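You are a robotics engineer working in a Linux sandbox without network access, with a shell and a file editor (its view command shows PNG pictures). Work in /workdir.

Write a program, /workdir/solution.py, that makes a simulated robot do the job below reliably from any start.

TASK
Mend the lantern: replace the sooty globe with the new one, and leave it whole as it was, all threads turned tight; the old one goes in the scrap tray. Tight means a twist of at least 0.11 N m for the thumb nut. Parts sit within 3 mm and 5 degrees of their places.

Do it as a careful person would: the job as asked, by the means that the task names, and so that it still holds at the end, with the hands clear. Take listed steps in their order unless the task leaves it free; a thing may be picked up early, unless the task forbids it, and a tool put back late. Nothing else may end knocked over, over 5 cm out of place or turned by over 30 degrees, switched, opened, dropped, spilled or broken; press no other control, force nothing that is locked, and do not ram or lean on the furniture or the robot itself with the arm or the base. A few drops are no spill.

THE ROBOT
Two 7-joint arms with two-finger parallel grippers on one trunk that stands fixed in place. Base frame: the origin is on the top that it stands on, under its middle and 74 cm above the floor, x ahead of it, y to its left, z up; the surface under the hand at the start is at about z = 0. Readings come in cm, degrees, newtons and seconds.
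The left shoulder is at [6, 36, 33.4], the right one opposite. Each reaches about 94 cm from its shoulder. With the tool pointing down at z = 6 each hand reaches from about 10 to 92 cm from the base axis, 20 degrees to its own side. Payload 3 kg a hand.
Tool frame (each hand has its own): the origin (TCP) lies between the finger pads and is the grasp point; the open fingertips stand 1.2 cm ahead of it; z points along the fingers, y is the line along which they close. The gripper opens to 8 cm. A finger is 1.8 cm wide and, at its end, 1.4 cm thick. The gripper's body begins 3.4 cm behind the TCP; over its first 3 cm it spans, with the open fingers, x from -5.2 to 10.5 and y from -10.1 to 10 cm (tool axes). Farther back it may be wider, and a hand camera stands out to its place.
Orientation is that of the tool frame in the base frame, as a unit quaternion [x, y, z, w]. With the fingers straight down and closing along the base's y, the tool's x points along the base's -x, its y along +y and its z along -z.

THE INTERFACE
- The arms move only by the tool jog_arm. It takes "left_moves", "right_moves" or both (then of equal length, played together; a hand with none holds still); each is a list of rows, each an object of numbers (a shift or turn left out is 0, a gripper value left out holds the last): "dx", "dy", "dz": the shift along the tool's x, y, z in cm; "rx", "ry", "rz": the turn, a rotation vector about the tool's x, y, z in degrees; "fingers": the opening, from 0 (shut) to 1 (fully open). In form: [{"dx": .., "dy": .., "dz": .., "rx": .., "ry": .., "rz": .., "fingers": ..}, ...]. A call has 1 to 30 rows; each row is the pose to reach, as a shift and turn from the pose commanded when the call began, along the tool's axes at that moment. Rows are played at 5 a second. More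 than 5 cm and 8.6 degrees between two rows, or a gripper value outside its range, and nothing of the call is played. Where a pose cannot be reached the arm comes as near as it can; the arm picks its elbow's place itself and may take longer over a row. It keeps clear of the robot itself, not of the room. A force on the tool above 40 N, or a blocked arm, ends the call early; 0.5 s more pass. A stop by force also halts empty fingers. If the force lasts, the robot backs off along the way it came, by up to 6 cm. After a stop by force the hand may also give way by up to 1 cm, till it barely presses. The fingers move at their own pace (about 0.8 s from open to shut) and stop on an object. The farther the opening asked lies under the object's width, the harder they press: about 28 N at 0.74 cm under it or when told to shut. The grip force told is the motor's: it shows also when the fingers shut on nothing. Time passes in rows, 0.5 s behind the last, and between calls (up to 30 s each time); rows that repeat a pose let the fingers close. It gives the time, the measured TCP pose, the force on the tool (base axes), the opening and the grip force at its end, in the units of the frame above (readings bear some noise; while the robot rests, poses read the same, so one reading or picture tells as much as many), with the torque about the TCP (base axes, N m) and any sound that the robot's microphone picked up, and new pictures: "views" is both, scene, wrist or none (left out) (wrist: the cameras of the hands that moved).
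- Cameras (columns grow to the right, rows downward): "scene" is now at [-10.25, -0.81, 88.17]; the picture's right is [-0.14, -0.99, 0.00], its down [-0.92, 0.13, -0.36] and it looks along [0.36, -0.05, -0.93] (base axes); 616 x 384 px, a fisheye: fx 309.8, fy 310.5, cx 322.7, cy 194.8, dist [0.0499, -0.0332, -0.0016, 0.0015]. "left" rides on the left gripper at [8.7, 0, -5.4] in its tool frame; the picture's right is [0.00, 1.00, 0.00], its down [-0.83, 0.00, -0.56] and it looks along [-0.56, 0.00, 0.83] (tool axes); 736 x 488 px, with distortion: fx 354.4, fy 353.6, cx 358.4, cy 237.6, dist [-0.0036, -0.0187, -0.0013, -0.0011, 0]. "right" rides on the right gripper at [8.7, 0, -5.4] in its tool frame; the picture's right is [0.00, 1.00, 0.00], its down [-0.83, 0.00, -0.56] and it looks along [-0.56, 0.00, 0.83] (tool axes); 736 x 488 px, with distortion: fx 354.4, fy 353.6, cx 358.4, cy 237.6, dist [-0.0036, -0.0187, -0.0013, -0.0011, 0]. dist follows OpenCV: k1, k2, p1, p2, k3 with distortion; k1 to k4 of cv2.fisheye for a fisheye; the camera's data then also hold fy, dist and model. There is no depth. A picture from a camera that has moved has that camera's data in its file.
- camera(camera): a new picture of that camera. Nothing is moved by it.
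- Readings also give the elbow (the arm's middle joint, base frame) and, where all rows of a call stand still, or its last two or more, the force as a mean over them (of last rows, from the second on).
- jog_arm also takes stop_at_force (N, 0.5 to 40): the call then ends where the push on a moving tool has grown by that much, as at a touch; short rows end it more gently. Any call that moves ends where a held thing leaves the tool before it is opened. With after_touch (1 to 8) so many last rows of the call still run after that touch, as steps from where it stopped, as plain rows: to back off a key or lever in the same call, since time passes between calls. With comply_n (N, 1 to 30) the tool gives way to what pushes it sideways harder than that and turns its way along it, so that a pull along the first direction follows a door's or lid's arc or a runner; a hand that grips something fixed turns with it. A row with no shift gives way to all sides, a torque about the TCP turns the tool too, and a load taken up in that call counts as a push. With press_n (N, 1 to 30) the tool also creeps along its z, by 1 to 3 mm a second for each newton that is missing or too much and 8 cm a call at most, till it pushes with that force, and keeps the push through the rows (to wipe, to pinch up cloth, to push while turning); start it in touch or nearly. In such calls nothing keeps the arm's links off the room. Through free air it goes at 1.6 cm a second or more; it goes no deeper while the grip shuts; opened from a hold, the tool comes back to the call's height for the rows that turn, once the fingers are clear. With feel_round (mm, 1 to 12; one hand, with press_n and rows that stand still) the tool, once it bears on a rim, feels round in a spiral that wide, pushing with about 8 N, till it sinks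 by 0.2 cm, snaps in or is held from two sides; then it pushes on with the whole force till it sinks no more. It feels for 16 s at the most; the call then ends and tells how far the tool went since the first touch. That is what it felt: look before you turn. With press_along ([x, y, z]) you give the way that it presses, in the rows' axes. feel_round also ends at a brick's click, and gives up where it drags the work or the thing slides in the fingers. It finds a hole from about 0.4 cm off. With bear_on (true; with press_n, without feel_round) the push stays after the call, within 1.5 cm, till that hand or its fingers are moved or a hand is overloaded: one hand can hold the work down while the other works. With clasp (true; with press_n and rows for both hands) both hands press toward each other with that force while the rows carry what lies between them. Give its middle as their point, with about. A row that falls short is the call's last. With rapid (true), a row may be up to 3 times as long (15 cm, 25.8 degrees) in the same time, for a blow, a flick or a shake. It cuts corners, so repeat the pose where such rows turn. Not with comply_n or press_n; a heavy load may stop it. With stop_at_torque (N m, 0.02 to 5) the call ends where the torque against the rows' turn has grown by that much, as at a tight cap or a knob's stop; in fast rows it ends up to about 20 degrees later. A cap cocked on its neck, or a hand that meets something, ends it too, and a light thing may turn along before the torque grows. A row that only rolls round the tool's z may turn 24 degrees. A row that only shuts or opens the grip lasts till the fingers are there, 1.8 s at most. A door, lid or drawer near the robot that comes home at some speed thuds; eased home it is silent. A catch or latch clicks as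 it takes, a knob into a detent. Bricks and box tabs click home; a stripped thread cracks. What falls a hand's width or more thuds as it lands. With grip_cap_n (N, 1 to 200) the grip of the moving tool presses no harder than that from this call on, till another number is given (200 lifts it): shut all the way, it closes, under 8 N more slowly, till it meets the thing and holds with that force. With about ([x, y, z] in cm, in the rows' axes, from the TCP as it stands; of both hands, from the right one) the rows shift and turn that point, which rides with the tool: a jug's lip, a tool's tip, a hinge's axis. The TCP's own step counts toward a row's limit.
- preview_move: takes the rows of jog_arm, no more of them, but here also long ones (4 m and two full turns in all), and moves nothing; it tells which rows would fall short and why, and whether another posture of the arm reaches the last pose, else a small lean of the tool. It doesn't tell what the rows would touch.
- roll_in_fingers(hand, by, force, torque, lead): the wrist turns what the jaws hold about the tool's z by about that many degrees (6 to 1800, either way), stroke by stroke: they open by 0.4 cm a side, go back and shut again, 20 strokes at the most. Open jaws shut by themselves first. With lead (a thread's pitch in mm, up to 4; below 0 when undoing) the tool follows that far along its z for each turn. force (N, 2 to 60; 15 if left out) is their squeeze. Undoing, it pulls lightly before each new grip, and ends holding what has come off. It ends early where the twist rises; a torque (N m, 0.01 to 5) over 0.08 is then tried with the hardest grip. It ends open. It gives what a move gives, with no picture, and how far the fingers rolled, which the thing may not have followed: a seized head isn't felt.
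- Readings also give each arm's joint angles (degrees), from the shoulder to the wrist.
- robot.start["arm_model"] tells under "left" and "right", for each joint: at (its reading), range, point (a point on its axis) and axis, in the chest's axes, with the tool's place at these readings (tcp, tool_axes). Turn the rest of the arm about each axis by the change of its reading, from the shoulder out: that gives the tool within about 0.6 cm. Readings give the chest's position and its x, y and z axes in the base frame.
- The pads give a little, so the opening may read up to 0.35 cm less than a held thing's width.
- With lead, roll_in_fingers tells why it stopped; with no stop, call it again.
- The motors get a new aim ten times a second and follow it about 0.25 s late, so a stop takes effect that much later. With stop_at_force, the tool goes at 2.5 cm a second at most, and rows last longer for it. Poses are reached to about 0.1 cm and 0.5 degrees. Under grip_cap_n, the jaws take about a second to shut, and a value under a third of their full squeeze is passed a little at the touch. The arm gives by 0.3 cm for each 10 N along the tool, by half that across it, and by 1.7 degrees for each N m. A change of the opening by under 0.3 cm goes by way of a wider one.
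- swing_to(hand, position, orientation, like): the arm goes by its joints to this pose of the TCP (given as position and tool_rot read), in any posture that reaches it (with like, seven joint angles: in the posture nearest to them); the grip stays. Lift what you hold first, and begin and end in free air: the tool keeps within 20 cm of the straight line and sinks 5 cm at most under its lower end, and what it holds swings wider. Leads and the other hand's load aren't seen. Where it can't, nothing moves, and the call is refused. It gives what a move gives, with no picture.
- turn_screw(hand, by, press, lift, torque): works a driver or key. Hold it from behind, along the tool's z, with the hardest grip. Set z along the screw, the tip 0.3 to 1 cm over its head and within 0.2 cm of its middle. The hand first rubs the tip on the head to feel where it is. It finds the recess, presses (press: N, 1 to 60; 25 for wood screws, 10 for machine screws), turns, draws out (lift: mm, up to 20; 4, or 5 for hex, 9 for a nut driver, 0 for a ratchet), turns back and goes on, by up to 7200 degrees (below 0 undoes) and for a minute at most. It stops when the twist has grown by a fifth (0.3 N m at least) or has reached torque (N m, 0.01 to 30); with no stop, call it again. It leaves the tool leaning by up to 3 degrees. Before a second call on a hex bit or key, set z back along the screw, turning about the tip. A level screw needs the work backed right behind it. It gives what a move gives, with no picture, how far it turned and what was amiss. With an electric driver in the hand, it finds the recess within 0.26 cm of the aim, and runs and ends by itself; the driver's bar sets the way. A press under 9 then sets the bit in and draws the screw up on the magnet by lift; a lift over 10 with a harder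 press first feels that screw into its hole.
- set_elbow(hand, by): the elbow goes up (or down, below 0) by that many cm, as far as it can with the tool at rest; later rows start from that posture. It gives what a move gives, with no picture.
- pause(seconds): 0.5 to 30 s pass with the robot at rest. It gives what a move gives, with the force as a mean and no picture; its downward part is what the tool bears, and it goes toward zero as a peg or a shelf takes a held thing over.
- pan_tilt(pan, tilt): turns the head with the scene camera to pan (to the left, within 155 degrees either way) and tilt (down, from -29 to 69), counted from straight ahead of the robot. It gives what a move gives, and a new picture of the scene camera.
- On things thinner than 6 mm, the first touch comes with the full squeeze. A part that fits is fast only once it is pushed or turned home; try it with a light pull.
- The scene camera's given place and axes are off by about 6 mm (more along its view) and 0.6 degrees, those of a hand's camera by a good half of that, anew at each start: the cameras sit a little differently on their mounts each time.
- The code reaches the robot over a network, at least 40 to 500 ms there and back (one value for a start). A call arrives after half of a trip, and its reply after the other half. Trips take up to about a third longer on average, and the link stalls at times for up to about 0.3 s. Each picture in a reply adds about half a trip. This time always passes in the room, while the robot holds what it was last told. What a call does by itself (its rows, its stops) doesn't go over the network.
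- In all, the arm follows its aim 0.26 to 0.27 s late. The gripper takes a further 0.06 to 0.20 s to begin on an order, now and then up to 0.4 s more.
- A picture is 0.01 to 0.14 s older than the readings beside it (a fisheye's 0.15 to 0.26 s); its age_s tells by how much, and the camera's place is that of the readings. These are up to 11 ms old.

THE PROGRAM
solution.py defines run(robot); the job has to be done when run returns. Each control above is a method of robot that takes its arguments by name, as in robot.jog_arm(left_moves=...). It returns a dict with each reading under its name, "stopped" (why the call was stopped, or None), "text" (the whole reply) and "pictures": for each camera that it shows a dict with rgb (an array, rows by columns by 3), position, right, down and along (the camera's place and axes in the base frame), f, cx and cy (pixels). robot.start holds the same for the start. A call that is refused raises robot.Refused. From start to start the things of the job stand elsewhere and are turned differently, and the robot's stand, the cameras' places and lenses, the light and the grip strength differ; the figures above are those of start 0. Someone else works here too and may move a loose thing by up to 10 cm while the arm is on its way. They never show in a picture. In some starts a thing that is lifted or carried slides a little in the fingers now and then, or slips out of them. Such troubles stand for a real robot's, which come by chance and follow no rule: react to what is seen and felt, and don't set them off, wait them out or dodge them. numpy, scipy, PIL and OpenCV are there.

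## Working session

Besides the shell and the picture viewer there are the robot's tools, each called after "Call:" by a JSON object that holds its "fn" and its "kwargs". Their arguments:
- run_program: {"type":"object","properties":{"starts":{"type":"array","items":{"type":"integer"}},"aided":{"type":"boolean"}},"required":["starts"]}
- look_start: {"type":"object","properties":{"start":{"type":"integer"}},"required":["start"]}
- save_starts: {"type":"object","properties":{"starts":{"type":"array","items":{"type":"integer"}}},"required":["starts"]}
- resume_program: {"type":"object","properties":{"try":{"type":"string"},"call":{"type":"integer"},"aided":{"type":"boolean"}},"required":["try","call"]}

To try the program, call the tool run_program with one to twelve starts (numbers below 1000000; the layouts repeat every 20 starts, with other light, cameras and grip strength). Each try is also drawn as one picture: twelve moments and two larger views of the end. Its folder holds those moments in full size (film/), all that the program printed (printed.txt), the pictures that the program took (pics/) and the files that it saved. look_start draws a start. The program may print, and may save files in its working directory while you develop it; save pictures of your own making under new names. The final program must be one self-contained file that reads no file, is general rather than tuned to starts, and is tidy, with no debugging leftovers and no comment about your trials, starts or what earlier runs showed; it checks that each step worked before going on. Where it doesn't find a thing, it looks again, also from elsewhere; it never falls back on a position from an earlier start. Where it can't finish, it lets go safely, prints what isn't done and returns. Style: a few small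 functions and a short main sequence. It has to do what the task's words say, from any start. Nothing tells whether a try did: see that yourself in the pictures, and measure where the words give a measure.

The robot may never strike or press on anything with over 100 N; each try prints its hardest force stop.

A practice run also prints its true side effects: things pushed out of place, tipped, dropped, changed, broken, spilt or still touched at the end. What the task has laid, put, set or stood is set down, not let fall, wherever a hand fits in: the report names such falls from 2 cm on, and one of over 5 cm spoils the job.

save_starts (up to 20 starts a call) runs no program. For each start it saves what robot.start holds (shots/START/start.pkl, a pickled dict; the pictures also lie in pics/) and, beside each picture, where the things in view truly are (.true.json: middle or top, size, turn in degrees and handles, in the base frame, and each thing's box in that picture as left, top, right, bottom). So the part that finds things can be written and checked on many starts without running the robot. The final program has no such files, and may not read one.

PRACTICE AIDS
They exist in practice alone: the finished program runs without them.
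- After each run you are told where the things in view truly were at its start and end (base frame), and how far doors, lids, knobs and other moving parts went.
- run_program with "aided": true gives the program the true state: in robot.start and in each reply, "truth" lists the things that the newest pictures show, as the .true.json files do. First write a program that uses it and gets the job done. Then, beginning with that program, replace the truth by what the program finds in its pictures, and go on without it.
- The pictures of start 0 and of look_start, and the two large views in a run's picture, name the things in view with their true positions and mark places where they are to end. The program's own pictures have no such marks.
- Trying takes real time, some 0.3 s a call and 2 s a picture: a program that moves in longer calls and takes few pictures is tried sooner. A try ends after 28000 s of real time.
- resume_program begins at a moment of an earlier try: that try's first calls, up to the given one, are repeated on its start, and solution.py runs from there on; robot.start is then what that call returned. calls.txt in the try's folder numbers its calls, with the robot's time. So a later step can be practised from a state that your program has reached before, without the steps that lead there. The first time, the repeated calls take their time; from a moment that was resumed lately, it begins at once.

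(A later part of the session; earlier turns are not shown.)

```bash
cd /workdir; cat dev/p5_job.py; cat dev/tail.py
```

```text
# ---------------------------------------------------------------- getting there

def lookouts(bench):
    """Views of the table, from ever other places."""
    for arm in bench.arms:
        if arm.mount.any() and not arm.parked:
            arm.rise()
            yield arm.view()
        arm.park()
    for pan, tilt in ((0, 66), (25, 62), (-25, 62)):
        bench.robot.pan_tilt(pan=pan, tilt=tilt)
        view = View(bench.robot.camera(camera="scene")["pictures"]["scene"])
        bench.overview = bench.overview or view
        yield view
    for arm in bench.arms:
        for x, y in ((42, 14), (26, 0), (46, 34), (26, -16)):
            room, axes, joints = arm.chain.postures(at((x, y * arm.chain.side), TRAVEL), 35, bench.solids())[0]
            if room > 0 and arm.swing(at((x, y * arm.chain.side), TRAVEL), axes, joints):
                yield arm.view()
        arm.park()


def find(bench, *names):
    """Find those of the things whose places aren't known."""
    names = ("leaflet", "lantern", "tray") + names
    views = lookouts(bench)
    while missing := [name for name in names if name not in bench.place]:
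        view = next(views, None)
        if view is None:
            raise LookupError(f"the {missing[0]} can't be found")
        for name in dict.fromkeys(names):
            if name == "leaflet" and view.picture["model"] != "fisheye" and name in bench.place:
                continue
            bench.sight(view, name)


def choose_arm(bench, part, stations, spin=False):
    """The arm and lean with the most room at all the stations, each (thing, place of the TCP), else at the first."""
    options = []
    for arm in bench.arms:
        for lean in part.leans:
            rooms = [bench.room(arm, thing, place, lean, spin) for thing, place in stations]
            merit = min(rooms) + 0.5 * (not arm.parked) - (lean - part.leans[0]) / 30 - 20 * (rooms[0] < -0.5)
            options.append((merit, arm, lean))
    return max(options, key=lambda option: option[0])[1:]


def go_over(bench, arm, thing, station, spin=False):
    """Swing to the height of travel over the station, in a posture that reaches straight down to it, if any does."""
    for other in bench.arms:
        if other is not arm:
            other.park()
    arm.rise()
    postures = arm.chain.postures(station, arm.lean, bench.solids(thing), spin)
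    return any(room > -0.5 and arm.swing(at(station, TRAVEL), axes, joints) and arm.can_sink(TRAVEL - station[2])
               for room, axes, joints in postures)


def approach(bench, arm, thing, depth, heights, spin=False, back=0.0):
    """Come down over a thing, looking from each height (and so far back), and follow it if it was moved."""
    for _ in range(3):
        planned = at(bench.place[thing], depth)
        if not go_over(bench, arm, thing, planned, spin):
            raise Setback(f"the {arm.name} arm finds no way down to the {thing}")
        for height in heights:
            arm.glide(at(bench.place[thing], height) + back * np.cross(arm.aim[1][:, 1], UP))
            bench.observe(arm, thing)
            if np.linalg.norm(at(bench.place[thing], depth) - planned) > 3:
                break
        else:
            return
    raise Setback(f"the {thing} doesn't stay in its place")


def fit_mount(bench, views, names, reaches):
    """Fit the camera's mount, and the lantern's place, to views of these parts of it; tells whether they agree."""
    things = [(name, upright(bench.place[name]), SEATED if name == "nut" else STANDING) for name in names]
    poses, seen = fit(views, things, reaches, mount_spread=0.4)
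    bench.note("lantern", at(poses[0], 0))
    return all(share >= LEAST_SEEN[name] for name, share in zip(names, seen))


def calibrate(bench, arm):
    """Find how the hand's camera sits on its mount, from views of the whole lantern at several heights and rolls."""
    arm.lean = 0 if bench.room(arm, "lantern", at(bench.place["lantern"], 21), 0) > 0 else 45
    approach(bench, arm, "lantern", 21, [TRAVEL])
    views, axes = [], arm.aim[1]
    way = 1 if arm.roll_room(1) > arm.roll_room(-1) else -1
    for roll, height in ((0, TRAVEL), (25, 30), (50, 27), (0, 24.5)):
        arm.move(at(bench.place["lantern"], height), axes @ turn(UP, way * roll))
        views.append(arm.view())
        if len(views) == 1:
            bench.note("lantern", at(pinpoint(views[0], "hood", grid(bench.place["hood"], 3, 0.1), STANDING)[0], 0))
        fit_mount(bench, views, ("hood", "nut"), (24, 12, 6, 3))
    if not fit_mount(bench, views, ("lantern", "hood", "nut"), (6, 4, 3)):
        raise Setback("the views of the lantern don't agree")
    arm.mount = views[0].mount


def free_spots(bench, arm, part):
    """Places on the bare table, well away from everything; the best first.

    The arm reaches them with ease, and so does the one that can bring the part to the lantern.
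    """
    fitter = choose_arm(bench, part, [("lantern", bench.place["lantern"] + UP * (part.seat + part.grip))])[0]
    spots = grid((38, 5, 0), 33, 3)
    spots = spots[np.abs(spots[:, 0] - 38) <= 18]
    merit = np.minimum(distance(spots + UP, bench.solids() + FIXED), 12)
    merit -= 0.05 * np.linalg.norm(spots - bench.place["lantern"], axis=1)
    for other in bench.arms:
        reach = np.linalg.norm(spots[:, :2] - other.chain.points[0, :2], axis=1)
        merit -= (0.4 if other in (arm, fitter) else 0.1) * np.maximum(np.abs(reach - 47) - 14, 0)
    for spot in filter(bench.is_bare_table, spots[np.argsort(-merit)[:80]]):
        if all(bench.room(user, None, spot + UP * part.grip, arm.lean) > 2 for user in {arm, fitter}):
            yield spot


# ---------------------------------------------------------------- handling the parts

HOVER = 22.7


def reach_for(bench, name, goal=None):
    """Bring the open fingers of the best arm round a part that is to go to the goal."""
    part = PARTS[name]
    spin = name == "nut" and name in bench.mounted()
    stations = [(name, bench.place[name] + UP * part.grip)]
    if goal:
        stations.append((goal, at(bench.place[goal], part.grip + (part.seat if goal == "lantern" else TRAY_FLOOR))))
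    arm, arm.lean = choose_arm(bench, part, stations, spin)
    arm.open(8)
    depth = bench.place[name][2] + part.grip
    approach(bench, arm, name, depth, np.linspace(TRAVEL, depth + 4.5, 2 if depth > 10 else 3), spin)
    if part.opening < 8:
        arm.open(part.opening)
    arm.move(bench.place[name] + UP * (part.grip + 3))
    arm.move(bench.place[name] + UP * part.grip, step=0.4, stop_at_force=4)
    return arm


def lift(bench, arm, name):
    """Draw the gripped part straight up till it is free of the lantern or the table."""
    clear = 21.2 - bench.place[name][2] if name in bench.mounted() else 1.0
    arm.load, place = name, bench.place.pop(name)
    if not arm.glide(arm.aim[0] + UP * clear, step=0.4, stop_at_force=2.5):
        arm.glide(place + UP * PARTS[name].grip, step=0.2, stop_at_force=4)
        arm.load, bench.place[name] = None, place
        raise Setback(f"the {name} doesn't come free")


def pose_in_hand(arm):
    """Look at the held part; gives the tool axes that set it upright and its foot's offset from the TCP then."""
    name, across = arm.load, arm.axes[:, 1]
    ahead, grip = np.cross(across, UP), PARTS[name].grip
    places = arm.position - UP * grip + grid((0, 0, 0), 1.2, 0.1) @ np.array([ahead, UP, across])
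    slides = [upright(0.3 * ahead), upright(0.3 * UP), upright(0.1 * across)]
    pivots = [np.r_[np.radians(k) * grip * np.cross(UP, axis), k * axis[:2]] for k, axis in ((5, across), (0.3, ahead))]
    pose, seen = pinpoint(arm.view(), name, places, np.array(slides + pivots * (len(SHAPES[name]) > 1)).T)
    if seen < LEAST_SEEN[name]:
        raise Setback(f"the {name} doesn't show upright between the fingers")
    level = tilt_of(pose).T
    return level @ arm.axes, level @ (pose[:3] - arm.position)


def let_go(bench, arm, place):
    name = arm.load
    arm.open(PARTS[name].opening)
    bench.place[name] = place
    arm.move(arm.aim[0] + UP * 5, step=1.5)
    bench.observe(arm, name)


def set_down(bench, arm, spot):
    """Lower the held part till it touches down on the spot, and let go."""
    part = PARTS[arm.load]
    arm.move(spot + UP * (part.grip + 4))
    axes, offset = pose_in_hand(arm)
    arm.move(spot + UP * 3.2 - offset, axes)
    if arm.glide(spot + UP * 0.5 - offset, step=0.4, stop_at_force=3):
        arm.glide(spot - UP * 0.8 - offset, step=0.1, stop_at_force=2.5)
    if not arm.stopped or abs(arm.position[2] + offset[2] - spot[2]) > 1.2:
        raise Setback(f"the {arm.load} doesn't touch down where it should")
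    let_go(bench, arm, spot)


def set_aside(bench, arm):
    part = PARTS[arm.load]
    for spot in free_spots(bench, arm, part):
        if go_over(bench, arm, None, spot + UP * part.grip):
            return set_down(bench, arm, spot)
    raise Setback("there is no free place on the table")


def measure_axis(bench, arm):
    """Fix the lantern's axis from two sides, with the tool pointing down."""
    quarter = 90 if arm.roll_room(1) > arm.roll_room(-1) else -90
    views = [arm.view()]
    arm.roll(quarter)
    views.append(arm.view())
    arm.roll(-quarter)
    (pose,), (seen,) = fit(views, [("lantern", upright(bench.place["lantern"]), STANDING)])
    if seen < LEAST_SEEN["lantern"]:
        raise Setback("the lantern doesn't show clearly")
    bench.note("lantern", pose[:3])


def thread_on(bench, arm):
    """Get the held part past the edge that it can catch on; gives its foot's offset from the TCP.

    Where it catches, it is lifted and tried again a hair to the side.
    """
    part = PARTS[arm.load]
    for tries in (3, 8, 16):
        arm.move(at(bench.place["lantern"], HOVER + part.grip), step=1)
        axes, offset = pose_in_hand(arm)
        for k in range(tries):
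            aim = bench.place["lantern"] - offset + 0.035 * np.sqrt(k) * turn(UP, 137.5 * k)[:, 0]
            if k == 0:
                arm.move(aim + UP * (HOVER - 1), axes)
            arm.move(aim + UP * (part.catch + 0.3), step=0.4, stop_at_force=4)
            if arm.glide(aim + UP * (part.catch - 0.4), step=0.1, stop_at_force=2):
                return offset
    raise Setback(f"the {arm.load} doesn't go onto the lantern")


def seat(bench, arm):
    """Lower the held part into its place on the lantern, and let go."""
    name, part = arm.load, PARTS[arm.load]
    approach(bench, arm, "lantern", part.seat + part.grip, [TRAVEL, HOVER + part.grip])
    if arm.lean == 0:
        measure_axis(bench, arm)
    offset = thread_on(bench, arm)
    rest, aim = THREAD_START if name == "nut" else part.seat, arm.aim[0] + offset
    if arm.glide(at(aim, min(aim[2], rest + 0.4)) - offset, step=0.25, stop_at_force=4):
        arm.glide(at(aim, rest - 0.5) - offset, step=0.08, stop_at_force=3)
    if abs(arm.position[2] + offset[2] - rest) > 0.3:
        raise Setback(f"the {name} doesn't sink home")
    let_go(bench, arm, at(bench.place["lantern"], rest))


# ---------------------------------------------------------------- the thumb nut

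THREAD_START = 19.9
TIGHT = 0.16


def regrip_nut(bench, arm, way):
    """Wind the open hand back for a stroke that way, centre it on the nut and grip; gives the nut's height."""
    arm.bear_down(0)
    arm.open(4.2)
    arm.roll(-way * arm.roll_room(-way))
    pose, seen = pinpoint(arm.view(), "nut", grid(bench.place["nut"], 0.6, 0.1), SEATED)
    if seen < LEAST_SEEN["nut"]:
        del bench.place["nut"]
        raise Setback("the nut isn't between the fingers")
    bench.note("lantern", at(pose, 0))
    bench.note("nut", pose[:3])
    heading = np.degrees(np.arctan2(-arm.aim[1][1, 0], -arm.aim[1][0, 0]))
    arm.move(pose[:3] + UP * PARTS["nut"].grip, tool_axes(heading))
    arm.close_on("nut")
    return pose[2]


def unscrew(bench, arm):
    """Turn the nut till it rises no more. Bearing down on it keeps the lantern from turning along."""
    last = None
    for _ in range(16):
        height = regrip_nut(bench, arm, -1)
        if last is None:
            for _ in range(6):
                arm.bear_down(14)
                arm.roll(-7, step=3)
        elif height > THREAD_START - 0.08 and height - last < 0.04:
            return
        arm.bear_down(6)
        arm.roll(-arm.roll_room(-1))
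        last = height
    raise Setback("the nut doesn't come off its thread")


def run_down(bench, arm):
    """Turn the nut down its thread, slowly near its seat, till the twist rises there."""
    for _ in range(16):
        near = regrip_nut(bench, arm, 1) < PARTS["nut"].seat + 0.13
        while arm.roll_room(1) > 25:
            arm.bear_down(9)
            stroke, step = (130, 6) if near else (360, 22)
            if not arm.roll(min(arm.roll_room(1) - 15, stroke), step, stop_at_torque=0.09):
                break
        if near and arm.stopped:
            return
    raise Setback("the nut doesn't run down to its seat")


def snug_up(bench, arm):
    """Turn on by small steps till the twist holds at TIGHT; grip anew before the fingers slide onto the hood."""
    for force in (13, 15, 17):
        lowest = regrip_nut(bench, arm, 1) + PARTS["nut"].grip - 0.3
        twists = [0.0]
        while len(twists) < 20 and arm.position[2] > lowest:
            arm.bear_down(force + 3 * (max(twists) > 0.12))
            arm.roll(3, step=2)
            twists.append(arm.moment[2])
            if np.mean(twists[-2:]) > TIGHT:
                return arm.bear_down(0)
    raise Setback("the nut doesn't get tight")


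# ---------------------------------------------------------------- the job

def look_over(bench, _):
    for arm in bench.arms:
        if not arm.mount.any():
            calibrate(bench, arm)


def take_off(bench, name):
    """Take the nut or the hood off the lantern and set it on the table."""
    if name in bench.mounted():
        arm = reach_for(bench, name)
        if name == "nut":
            unscrew(bench, arm)
        else:
            arm.close_on(name)
        lift(bench, arm, name)
        set_aside(bench, arm)


def scrap(bench, name):
    if not bench.in_tray(bench.place[name]):
        arm = reach_for(bench, name, "tray")
        arm.close_on(name)
        lift(bench, arm, name)
        approach(bench, arm, "tray", TRAY_FLOOR + PARTS[name].grip, [TRAVEL], back=10)
        arm.move(at(bench.place["tray"], TRAVEL))
        set_down(bench, arm, at(bench.place["tray"], TRAY_FLOOR))
        arm.rise()
        bench.observe(arm, "tray")
        if not bench.in_tray(bench.place[name]):
            raise Setback(f"the {name} isn't in the tray")


def put_on(bench, name):
    if name not in bench.mounted():
        arm = reach_for(bench, name, "lantern")
        arm.close_on(name)
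        lift(bench, arm, name)
        seat(bench, arm)


def tighten(bench, name):
    put_on(bench, name)
    arm = reach_for(bench, name)
    run_down(bench, arm)
    snug_up(bench, arm)
    arm.load = name
    let_go(bench, arm, bench.place[name])
    if abs(bench.place[name][2] - PARTS[name].seat) > 0.15:
        raise Setback("the nut has bound short of its seat")


def free_hands(bench):
    """Put down what is held, open the fingers and lift the hands clear."""
    for arm in bench.arms:
        if arm.load:
            set_aside(bench, arm)
        if not arm.parked:
            arm.open(8)
            arm.rise()


def carry_out(bench, step, name):
    """Do a step; after a setback free the hands, look for what is lost and try again."""
    for _ in range(6):
        try:
            free_hands(bench)
            find(bench, name)
            return step(bench, name)
        except Setback as reason:
            print(f"Setback: {reason}.")
    raise LookupError("it went wrong too often")


STEPS = [
    ("look the lantern over", look_over, "lantern"),
    ("take the thumb nut off", take_off, "nut"),
    ("take the hood off", take_off, "hood"),
    ("put the sooty globe in the scrap tray", scrap, "sooty globe"),
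    ("set the new globe in", put_on, "new globe"),
    ("put the hood back", put_on, "hood"),
    ("screw the thumb nut tight", tighten, "nut"),
]


def run(robot):
    bench, done = Bench(robot), 0
    try:
        find(bench)
        bench.place.update({name: at(bench.place["lantern"], PARTS[name].seat) for name in ("sooty globe", "hood", "nut")})
        find(bench, "new globe")
        for _, step, name in STEPS:
            carry_out(bench, step, name)
            done += 1
        print("The lantern is mended.")
    except LookupError as reason:
        print(f"Giving up, as {reason}. Not done: {', '.join(words for words, _, _ in STEPS[done:])}.")
    for _ in range(3):
        try:
            free_hands(bench)
            for arm in bench.arms:
                arm.park()
        except Setback as reason:
            print(f"Setback: {reason}.")


# ======== dev logging
import pickle as _pk, sys as _sys, time as _time
np.set_printoptions(suppress=True, precision=2, linewidth=250)
_NAMES = {'lantern': 'gas lantern', 'nut': 'thumb nut', 'tray': 'scrap tray'}
_LOG = dict(views=[], events=[]); _STATE = dict(clock=0, truth={}, calls=0)
import builtins as _bi
_LINES = []
def print(*a):
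    _LINES.append(' '.join(map(str, a)))
    if _LINES[-1].startswith(('Setback', 'Giving', 'The lantern', 'END', '!')): _bi.print(_LINES[-1])
class _Robot:
    def __init__(self, r): self._r = r; self.start = r.start; self.Refused = r.Refused
    def __getattr__(self, k):
        def call(**kw):
            _STATE['calls'] += 1
            try: rep = getattr(self._r, k)(**kw)
            except self.Refused as e:
                print('   refused', k, e); raise
            _STATE['clock'] = rep.get('clock', _STATE['clock'])
            if rep.get('pictures') and k == 'camera':
                T = {}
                for o in rep.get('truth') or []: T.setdefault(o['name'], o)
                _STATE['truth'] = T
                for pic in rep['pictures'].values():
                    pic['id'] = len(_LOG['views']); pic['call'] = _STATE['calls']; pic['truth'] = T; pic['camera'] = kw['camera']
                    q = dict(pic); q['rgb'] = cv2.imencode('.png', pic['rgb'])[1]; _LOG['views'].append(q)
            elif k in ('jog_arm', 'swing_to'):
                n = kw.get('hand') or ('left' if 'left_moves' in kw else 'right')
                f = _sys._getframe(1); names = []
                while f and len(names) < 4:
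                    if f.f_code.co_name not in ('jog', 'glide', 'move', '<module>', 'carry_out', 'run', '_run', '<genexpr>', '_run_code'): names.append(f.f_code.co_name)
                    f = f.f_back
                x = [l for l in rep['text'].split('\n') if not l.startswith(('left_', 'right_', 'chest', 'head pan', 'clock')) and 'joints allow' not in l]
                g = lambda key: np.array(rep[f'{n}_{key}'])
                print(f"{_STATE['calls']:3d} {rep['clock']:6.1f} {n[0]} {'<'.join(names[:2]):24s} p{g('position')} F{g('force')} Mz{g('moment')[2]} w{g('width')} g{g('grasp_force')} q7 {g('joint angles')[6]:.0f}", ' | '.join(x)[:160])
            elif k == 'preview_move' and not rep['text'].startswith('every'): print('   preview', rep['text'][:200])
            return rep
        return call
def _true(view, name):
    o = view.picture.get('truth', {}).get(_NAMES.get(name, name))
    if not o: return None
    if 'foot_top_z' not in o: return np.array([*o['top'][:2], 0])
    return np.array([*o['centre'][:2], o['centre'][2] - o['size'][2] / 2])
_fit = fit
def fit(views, things, *a, **kw):
    m0 = views[0].mount.copy()
    poses, seen = _fit(views, things, *a, **kw)
    _LOG['events'].append(('fit', [v.picture['id'] for v in views], m0, things, (a, kw), poses, seen, _sys._getframe(2).f_code.co_name))
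    for t, p, s in zip(things, poses, seen):
        tr = _true(views[-1], t[0]); o = views[-1].picture['truth'].get(_NAMES.get(t[0], t[0]), {})
        print(f"        fit {_sys._getframe(2).f_code.co_name} v{[v.picture['id'] for v in views]} {t[0]} {p} seen {s:.2f}", '' if tr is None else f"err {p[:3] - tr} tilt {o.get('tilt')} yaw {o.get('yaw')}")
    if kw: print('        mount', views[0].mount)
    return poses, seen
_sight, _scan_round, _scan_panel = Bench.sight, scan_round, scan_panel
def scan_round(*a):
    s = _scan_round(*a); _STATE['score'] = s.max(); return s
def scan_panel(*a):
    s = _scan_panel(*a); _STATE['score'] = s[0].max(); return s
def _sight2(self, view, name):
    before = ({k: v.copy() for k, v in self.place.items()}, dict(self.heading))
    ok = _sight(self, view, name); tr = _true(view, name)
    _LOG['events'].append(('sight', view.picture['id'], view.mount.copy(), name, before, ok, self.place.get(name), _STATE['score']))
    print(f"      sight v{view.picture['id']} call {view.picture['call']} {name} {ok} score {_STATE['score']:.2f} {self.place.get(name)}", '' if tr is None else f"true {tr} tilt {view.picture['truth'][_NAMES.get(name, name)].get('tilt')}")
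    return ok
Bench.sight = _sight2
_choose = choose_arm
def choose_arm(bench, part, stations, spin=False):
    arm, lean = _choose(bench, part, stations, spin)
    print('   choose', arm.name, lean, [(t, round(arm.chain.postures(p, lean, bench.solids(t), spin)[0][0], 1)) for t, p in stations])
    return arm, lean
_snug = snug_up
def snug_up(bench, arm):
    def truth():
        T = arm.view().picture['truth']
        if T:
            l, n = T['gas lantern'], T['thumb nut']
            print('     TRUTH', l['centre'], l['yaw'], 'nut', n['centre'], n['yaw'], 'rel', (n['yaw'] - l['yaw'] + 180) % 360 - 180)
    truth(); ok = _snug(bench, arm); truth()
    return ok
_run = run
def run(robot):
    t0 = _time.time()
    try: _run(_Robot(robot))
    finally:
        _pk.dump(_LOG, open('log.pkl', 'wb')); print('END clock', _STATE['clock'], 'calls', _STATE['calls'], 'views', len(_LOG['views']), 'cpu', round(_time.process_time()))
        open('log.txt', 'w').write('\n'.join(_LINES) + '\n')
```

```bash
cd /workdir; cat /tmp/crop.py; cat /tmp/vw.py; cat /tmp/drops.py; python3 /tmp/drops.py 2>&1 | tail -50; ls runs/018_start6; ls shots | head -40
```

```text
import pickle,sys,cv2,numpy as np
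sys.path.insert(0,'dev')
from core import View
# usage: out run:name:id,id ...
tiles=[]
for spec in sys.argv[2:]:
    d,name,ids=spec.split(':'); L=pickle.load(open(f'runs/{d}/log.pkl','rb'))
    if ids=='tipped': ids=[v['id'] for v in L['views'] if v['truth'].get(name,{}).get('tilt',0)>20][:12]
    else: ids=[int(i) for i in ids.split(',')]
    for i in ids:
        v=dict(L['views'][i]); v['rgb']=cv2.imdecode(v['rgb'],1); t=v['truth'].get(name)
        if not t: continue
        V=View(v); c=np.array(t['centre']); u=V.project(c); r=max(t['size'])*0.95*v['f']/np.linalg.norm(c-V.eye)+6
        M=np.array([[120/r,0,120-u[0]*120/r],[0,120/r,120-u[1]*120/r]])
        im=cv2.warpAffine(v['rgb'][...,::-1].copy(),M,(240,240),flags=cv2.INTER_CUBIC)
        cv2.putText(im,f"{d[9:]} v{i} {v['camera'][0]} t{t.get('tilt')} d{np.linalg.norm(c-V.eye):.0f}",(2,14),0,0.45,(255,0,0),1); tiles.append(im)
while len(tiles)%6: tiles.append(0*tiles[0])
cv2.imwrite(sys.argv[1],np.vstack([np.hstack(tiles[k:k+6]) for k in range(0,len(tiles),6)]))
import pickle,sys,cv2,numpy as np
d=sys.argv[1]; ids=[int(x) for x in sys.argv[3:]]
L=pickle.load(open(d+'/log.pkl','rb'))
ims=[]
for i in ids:
    v=L['views'][i]; im=cv2.imdecode(v['rgb'],1)[...,::-1].copy()
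    im=cv2.resize(im,(736,488)); cv2.putText(im,f"v{i} {v['camera']}",(5,20),0,0.7,(0,0,255),2); ims.append(im)
while len(ims)%2: ims.append(0*ims[0])
cv2.imwrite(sys.argv[2],np.vstack([np.hstack(ims[k:k+2]) for k in range(0,len(ims),2)]))
import sys,re,pickle
for d in sys.argv[1:]:
    lines=open(d+'/log.txt').read().split('\n')
    L=pickle.load(open(d+'/log.pkl','rb'))
    for i,l in enumerate(lines):
        m=re.match(r'Setback: the (.*) is no longer',l)
        if m:
            name={'nut':'thumb nut'}.get(m.group(1),m.group(1))
            prev=[x for x in lines[:i] if re.match(r'\s*\d+ +[\d.]+ [lr] ',x)]
            call=int(prev[-1].split()[0])
            lift=[x for x in prev if ' close_on' in x][-1]
            after=[v['truth'][name] for v in L['views'] if v['call']>call and name in v['truth']]
            f=lambda x: ' '.join(re.sub(r' +',' ',x).split(' F[')[0].split())
            print(d[5:],name,'| grip',f(lift),'| lost',f(prev[-1]),'thud' if 'thud' in prev[-1] else '','| then',(after[0]['centre'],after[0].get('tilt')) if after else None)
calls.txt
film
film.png
log.pkl
log.txt
pics
printed.txt
solution.py
0
1
10
11
12
13
14
15
16
17
18
19
2
3
4
5
6
7
8
9
```

View /workdir/start0/pics/000_scene.png

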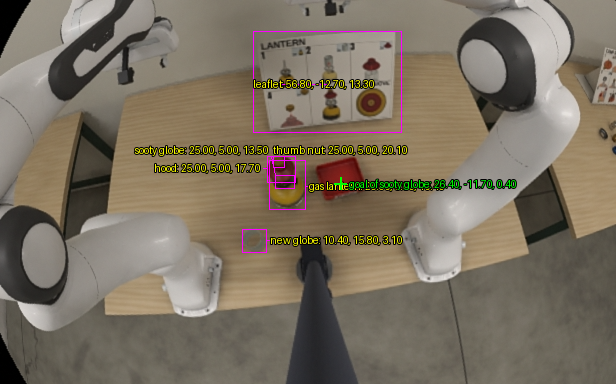

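```bash
cd /workdir; python3 /tmp/drops.py runs/018_* ; python3 /tmp/crop.py /tmp/c.png "018_start6:new globe:tipped" "018_start18:hood:tipped" "018_start32:thumb nut:tipped" "018_start17:thumb nut:tipped"
```

```text
018_start10 hood | grip 245 430.2 r close_on<put_on p[31.99 22.8 3.11] | lost 247 435.0 r rise<go_over p[31.92 22.82 36.19]  | then ([32.3, 23.5, 1.6], 0)
018_start10 hood | grip 262 459.1 r close_on<put_on p[32.37 23.47 3.11] | lost 264 464.4 r rise<go_over p[32.41 23.27 35.74] thud | then ([31.9, 23.6, 1.6], 0)
018_start10 thumb nut | grip 317 552.6 l close_on<put_on p[37.94 11. 1.77] | lost 319 556.1 l rise<go_over p[38.01 11.09 16.72]  | then ([37.5, 11.2, 0.8], 0)
018_start17 thumb nut | grip 127 214.7 r close_on<regrip_nut p[37.78 -4.66 21.72] | lost 129 219.8 r rise<go_over p[37.64 -4.52 35.97] thud | then ([20.8, -3.0, 0.8], 180)
018_start17 sooty globe | grip 176 328.2 l close_on<scrap p[37.84 -4.58 15.47] | lost 177 334.1 l lift<scrap p[37.88 -4.56 25.28]  | then ([37.9, -4.6, 13.5], 0)
018_start17 thumb nut | grip 315 566.0 r close_on<put_on p[20.73 -3.07 1.85] | lost 327 581.2 r roll<measure_axis p[37.78 -4.59 24.52] thud | then ([48.2, 7.3, 0.8], 0)
018_start17 thumb nut | grip 344 618.1 l close_on<put_on p[48.19 7.19 1.82] | lost 346 621.9 l rise<go_over p[48.5 7.21 23.01] thud | then ([48.1, 6.8, 0.8], 0)
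018_start18 hood | grip 150 251.0 r close_on<take_off p[34.11 2.38 19.25] | lost 152 258.3 r rise<go_over p[34.03 2.47 35.98] thud | then ([20.2, 8.8, 2.2], 123)
018_start23 hood | grip 158 327.8 r close_on<take_off p[15.2 16.17 19.2 ] | lost 159 331.6 r lift<take_off p[15.3 16.13 23.92]  | then ([15.2, 16.2, 17.7], 0)
018_start32 thumb nut | grip 286 526.2 r close_on<put_on p[38.1 13.93 1.79] | lost 288 530.1 r rise<go_over p[38.13 14.05 19.73]  | then ([42.3, 15.2, 0.8], 180)
018_start32 thumb nut | grip 340 626.7 r close_on<put_on p[42.33 14.98 1.79] | lost 343 634.0 r swing<go_over p[21.32 19.97 36.05] thud | then ([38.6, 18.0, 0.8], 0)
018_start6 new globe | grip 216 424.5 l close_on<put_on p[51.11 17.63 5.24] | lost 218 429.0 l rise<go_over p[50.92 17.6 31.71] thud | then ([46.0, 25.7, 2.8], 90)
018_start9 hood | grip 163 276.9 l close_on<take_off p[21.93 -5.83 19.25] | lost 164 281.0 l lift<take_off p[22.06 -5.91 24.43]  | then ([22.0, -5.9, 17.7], 0)
018_start9 new globe | grip 232 395.6 l close_on<put_on p[26.76 11.81 5.29] | lost 234 398.9 l rise<go_over p[26.84 11.76 21.97]  | then ([27.6, 8.8, 3.1], 0)
018_start9 thumb nut | grip 320 536.9 r close_on<put_on p[41.15 8.04 1.81] | lost 322 540.5 r rise<go_over p[41.01 7.84 21.75]  | then ([41.2, 8.1, 0.8], 0)
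018_start9 thumb nut | grip 338 566.0 r close_on<put_on p[41.08 8.14 1.83] | lost 341 572.9 r swing<go_over p[30.92 0.56 39.54] thud | then ([39.7, 7.2, 0.8], 0)
```

View /tmp/c.png

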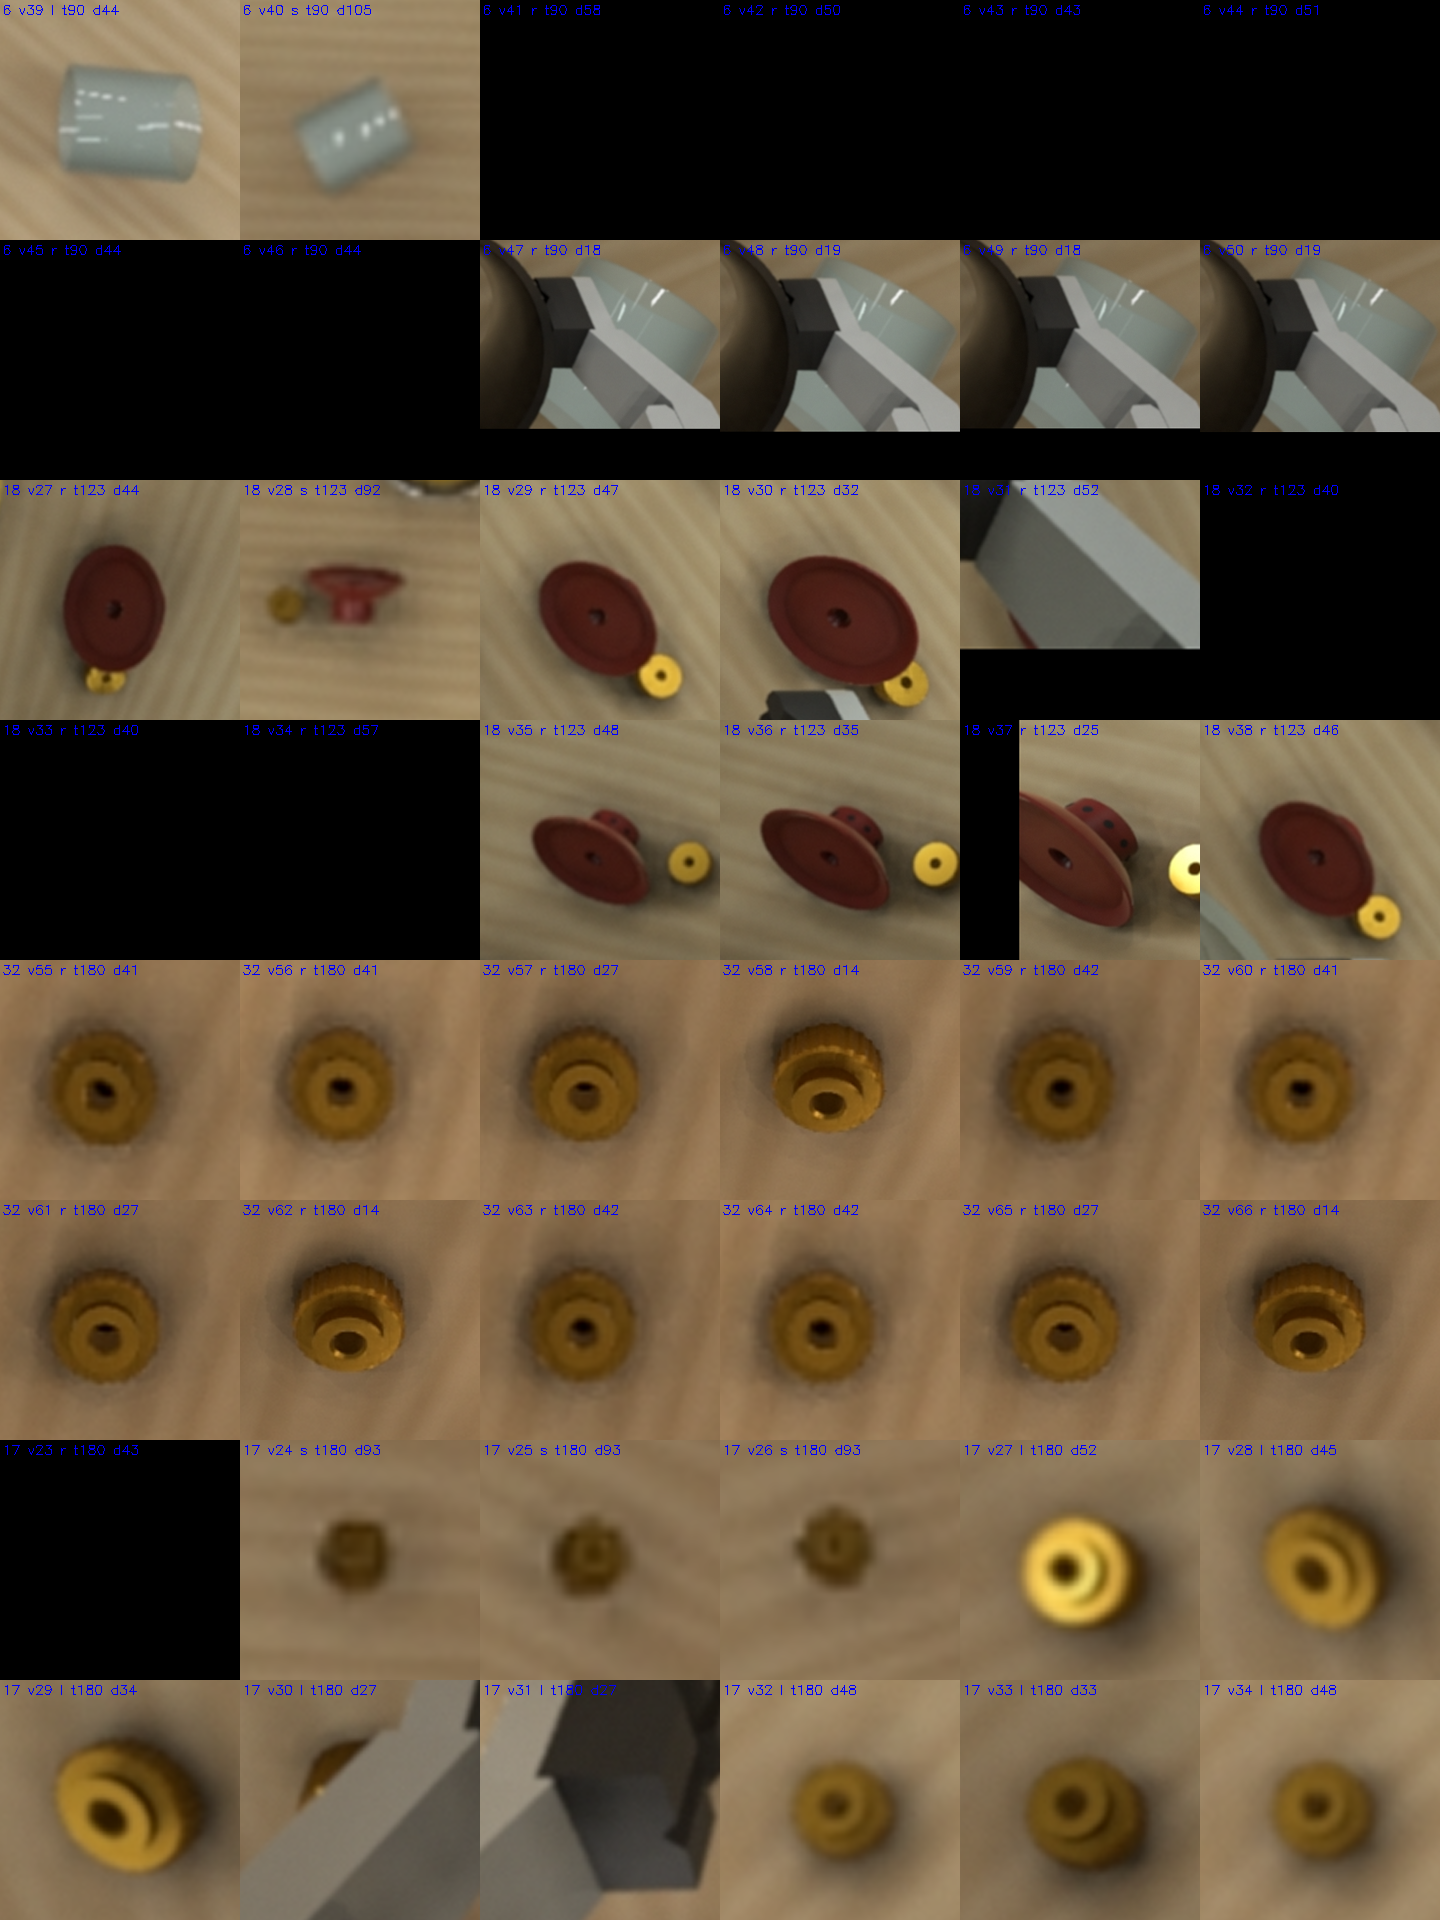

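```bash
cd /workdir; cat dev/x2.py; grep -h -A22 "TRUTH" runs/018_start13/log.txt | cut -c1-150 | grep -v "fit \|sight\|regrip\|close_on" | head -70; for d in runs/018_*; do echo $d $(grep -c "roll<snug_up" $d/log.txt) $(grep "roll<snug_up" $d/log.txt | tail -1 | grep -o " g[0-9.]*") $(grep TRUTH $d/log.txt | grep -o "rel .*" | cut -c5-10) $(grep "roll<snug_up" $d/log.txt | tail -8 | grep -o "Mz[-0-9.]*" | tr -d 'Mz'); done
```

```text
def _exp(robot):
    bench = Bench(robot); find(bench)
    bench.place.update({name: at(bench.place["lantern"], PARTS[name].seat) for name in ("sooty globe", "hood", "nut")})
    calibrate(bench, bench.arms[0]); bench.arms[0].park(); arm = bench.arms[1]; calibrate(bench, arm)
    arm = reach_for(bench, 'nut')
    def truth():
        v = arm.view(); T = v.picture['truth']; l, n = T['gas lantern'], T['thumb nut']
        print('! TRUTH', l['centre'], l['yaw'], 'hood', T['hood']['yaw'], 'nut', n['centre'], n['yaw'], 'rel', (n['yaw'] - l['yaw'] + 180) % 360 - 180, 'F', arm.force, 'Mz', arm.moment[2])
    arm.roll(-arm.roll_room(-1))
    for k in range(5):
        truth(); arm.roll(min(68, arm.roll_room(1)))
    regrip_nut(bench, arm, 1); truth()
    for k in range(8):
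        arm.roll(10, step=3); truth()
    arm.bear_down(-2); truth()
    for k in range(3):
        arm.roll(-10, step=3); truth()
    arm.bear_down(-4); truth()
    for k in range(3):
        arm.roll(10, step=3); truth()
    arm.bear_down(-8); truth()
    arm.bear_down(0); truth()
    arm.open(5); arm.rise(); truth(); arm.park()
_run = _exp
     TRUTH [35.0, 2.6, 10.4] -131.0 nut [35.0, 2.6, 20.0] 28.0 rel 159.0
381  694.1 r bear_down<snug_up        p[35.13  2.67 21.17] F[-3.5 -4.  13.5] Mz0.01 w2.49 g28.1 q7 -189 
382  695.5 r roll<snug_up             p[35.1   2.81 21.15] F[-3.7  0.3 12.2] Mz0.0 w2.49 g28.2 q7 -186 
383  697.0 r roll<snug_up             p[35.12  2.81 21.14] F[1.  2.6 8.4] Mz0.06 w2.49 g27.7 q7 -183 
384  698.4 r bear_down<snug_up        p[35.13  2.8  21.14] F[-1.1  4.3 14.5] Mz0.0 w2.49 g27.7 q7 -183 
385  699.8 r roll<snug_up             p[35.13  2.8  21.14] F[-1.   1.6 14.6] Mz0.03 w2.49 g27.9 q7 -180 
386  701.2 r roll<snug_up             p[35.14  2.8  21.12] F[-1.7  0.8 15.2] Mz0.07 w2.49 g27.9 q7 -178 
387  702.6 r roll<snug_up             p[35.14  2.8  21.1 ] F[-1.   1.4 14. ] Mz0.1 w2.49 g27.6 q7 -175 
388  704.1 r roll<snug_up             p[35.16  2.75 21.08] F[ 0.   4.6 13.9] Mz0.08 w2.49 g28.1 q7 -172 
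389  705.5 r roll<snug_up             p[35.18  2.78 21.  ] F[-0.9  2.3 12.2] Mz0.08 w2.5 g27.7 q7 -168 
390  706.9 r roll<snug_up             p[35.17  2.75 20.96] F[-0.9  1.7 12.8] Mz0.09 w2.5 g27.6 q7 -165 
391  708.3 r roll<snug_up             p[35.16  2.75 20.91] F[-0.4  1.6 12.1] Mz0.07 w2.49 g28.3 q7 -162 
392  709.8 r roll<snug_up             p[35.19  2.75 20.87] F[-1.8  3.6 11.2] Mz0.02 w2.49 g27.8 q7 -159 
393  711.2 r roll<snug_up             p[35.18  2.71 20.87] F[-0.3  0.8  8.6] Mz0.01 w2.47 g28.4 q7 -156 
394  712.6 r bear_down<snug_up        p[35.18  2.71 20.87] F[-0.7 -1.1 10.7] Mz-0.01 w2.47 g28.2 q7 -156 
395  714.0 r roll<snug_up             p[35.19  2.7  20.85] F[-0.3  3.4 11. ] Mz0.09 w2.46 g27.4 q7 -153 
396  715.4 r roll<snug_up             p[35.2   2.63 20.81] F[ 2.3  2.  10. ] Mz0.05 w2.47 g28.2 q7 -150 
--
     TRUTH [35.3, 2.7, 10.4] -139.0 nut [35.3, 2.7, 20.0] 1.0 rel 140.0
452  793.9 r bear_down<snug_up        p[35.36  2.76 21.06] F[-2.8 -1.8 10. ] Mz0.03 w2.53 g28.5 q7 -189 
453  795.3 r bear_down<snug_up        p[35.4   2.82 21.08] F[-3.5 -3.8 13.2] Mz0.03 w2.53 g28.2 q7 -189 
454  796.8 r roll<snug_up             p[35.36  2.86 21.02] F[-3.3 -0.7 11.8] Mz0.1 w2.54 g28.5 q7 -186 
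455  798.1 r roll<snug_up             p[35.36  2.88 20.97] F[-0.4 -2.1 11. ] Mz0.11 w2.54 g28.1 q7 -183 
456  799.5 r roll<snug_up             p[35.38  2.9  20.93] F[ 0.8 -1.2  9.5] Mz0.11 w2.53 g27.9 q7 -180 
457  801.0 r bear_down<snug_up        p[35.38  2.91 20.93] F[ 0.  -2.1 11.9] Mz0.0 w2.53 g28.3 q7 -180 
458  802.3 r roll<snug_up             p[35.39  2.9  20.88] F[-0.9 -2.  11.9] Mz0.03 w2.49 g28.4 q7 -177 
459  803.8 r roll<snug_up             p[35.4   2.9  20.84] F[0.6 1.9 8.5] Mz-0.04 w2.5 g27.4 q7 -174 
460  805.2 r bear_down<snug_up        p[35.41  2.91 20.83] F[-0.7  0.  14.1] Mz0.02 w2.5 g27.8 q7 -174 
461  806.6 r roll<snug_up             p[35.42  2.91 20.82] F[-0.7  0.2 13.4] Mz0.16 w2.5 g28.0 q7 -171 
468  815.1 r bear_down<snug_up        p[35.41  2.92 21.17] F[-2.9 -3.5 13.5] Mz0.01 w2.48 g28.3 q7 -189 
--
     TRUTH [35.5, 3.1, 10.4] -147.0 nut [35.5, 3.1, 20.1] -12.0 rel 135.0
491  845.5 r open<let_go              p[35.39  3.   20.63] F[0.6 0.  0.1] Mz0.02 w4.63 g0.1 q7 -177 
492  847.3 r let_go<tighten           p[35.4   2.9  25.76] F[-0.9  0.   0.8] Mz0.0 w4.63 g0.0 q7 -178 
The lantern is mended.
494  849.4 r open<free_hands          p[35.4   2.91 25.74] F[ 0.2 -0.3  0.3] Mz0.01 w7.98 g0.0 q7 -178 
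495  851.2 r rise<free_hands          p[35.42  3.01 35.97] F[0.1 0.1 0.4] Mz-0.02 w7.98 g0.0 q7 -178 
496  857.4 r swing<park               p[ 14.19 -96.32  47.46] F[ 0.  -0.3  0.7] Mz0.02 w7.98 g0.1 q7 -0 
END clock 857.4 calls 496 views 83 cpu 60
runs/018_start10 6 g37.4 -172.0 171.0 0.1 0.12 0.12 0.11 0.13 0.2
runs/018_start11 9 g25.4 158.0 137.0 0.06 0.07 0.09 0.09 0.08 0.12 0.2 0.21
runs/018_start13 35 g27.7 159.0 140.0 135.0 0.08 0.13 0.12 0.02 0.08 0.11 0.14 0.19
runs/018_start15 15 g45.3 -38.0 -63.0 0.18 0.11 0.08 0.08 0.0 0.11 0.11 0.22
runs/018_start16 9 g24.4 169.0 151.0 0.09 0.04 0.06 0.08 0.11 0.11 0.19 0.22
runs/018_start17 0
runs/018_start18 0
runs/018_start19 13 g37.8 -110.0 -132.0 0.07 0.09 0.09 0.11 0.15 0.14 0.14 0.25
runs/018_start23 0
runs/018_start32 12 g34.0 -35.0 -55.0 0.1 0.12 0.13 0.08 0.02 0.11 0.17 0.18
runs/018_start6 0
runs/018_start9 15 g40.8 -68.0 -93.0 0.07 0.11 0.04 0.01 0.03 0.1 0.2 0.19
```

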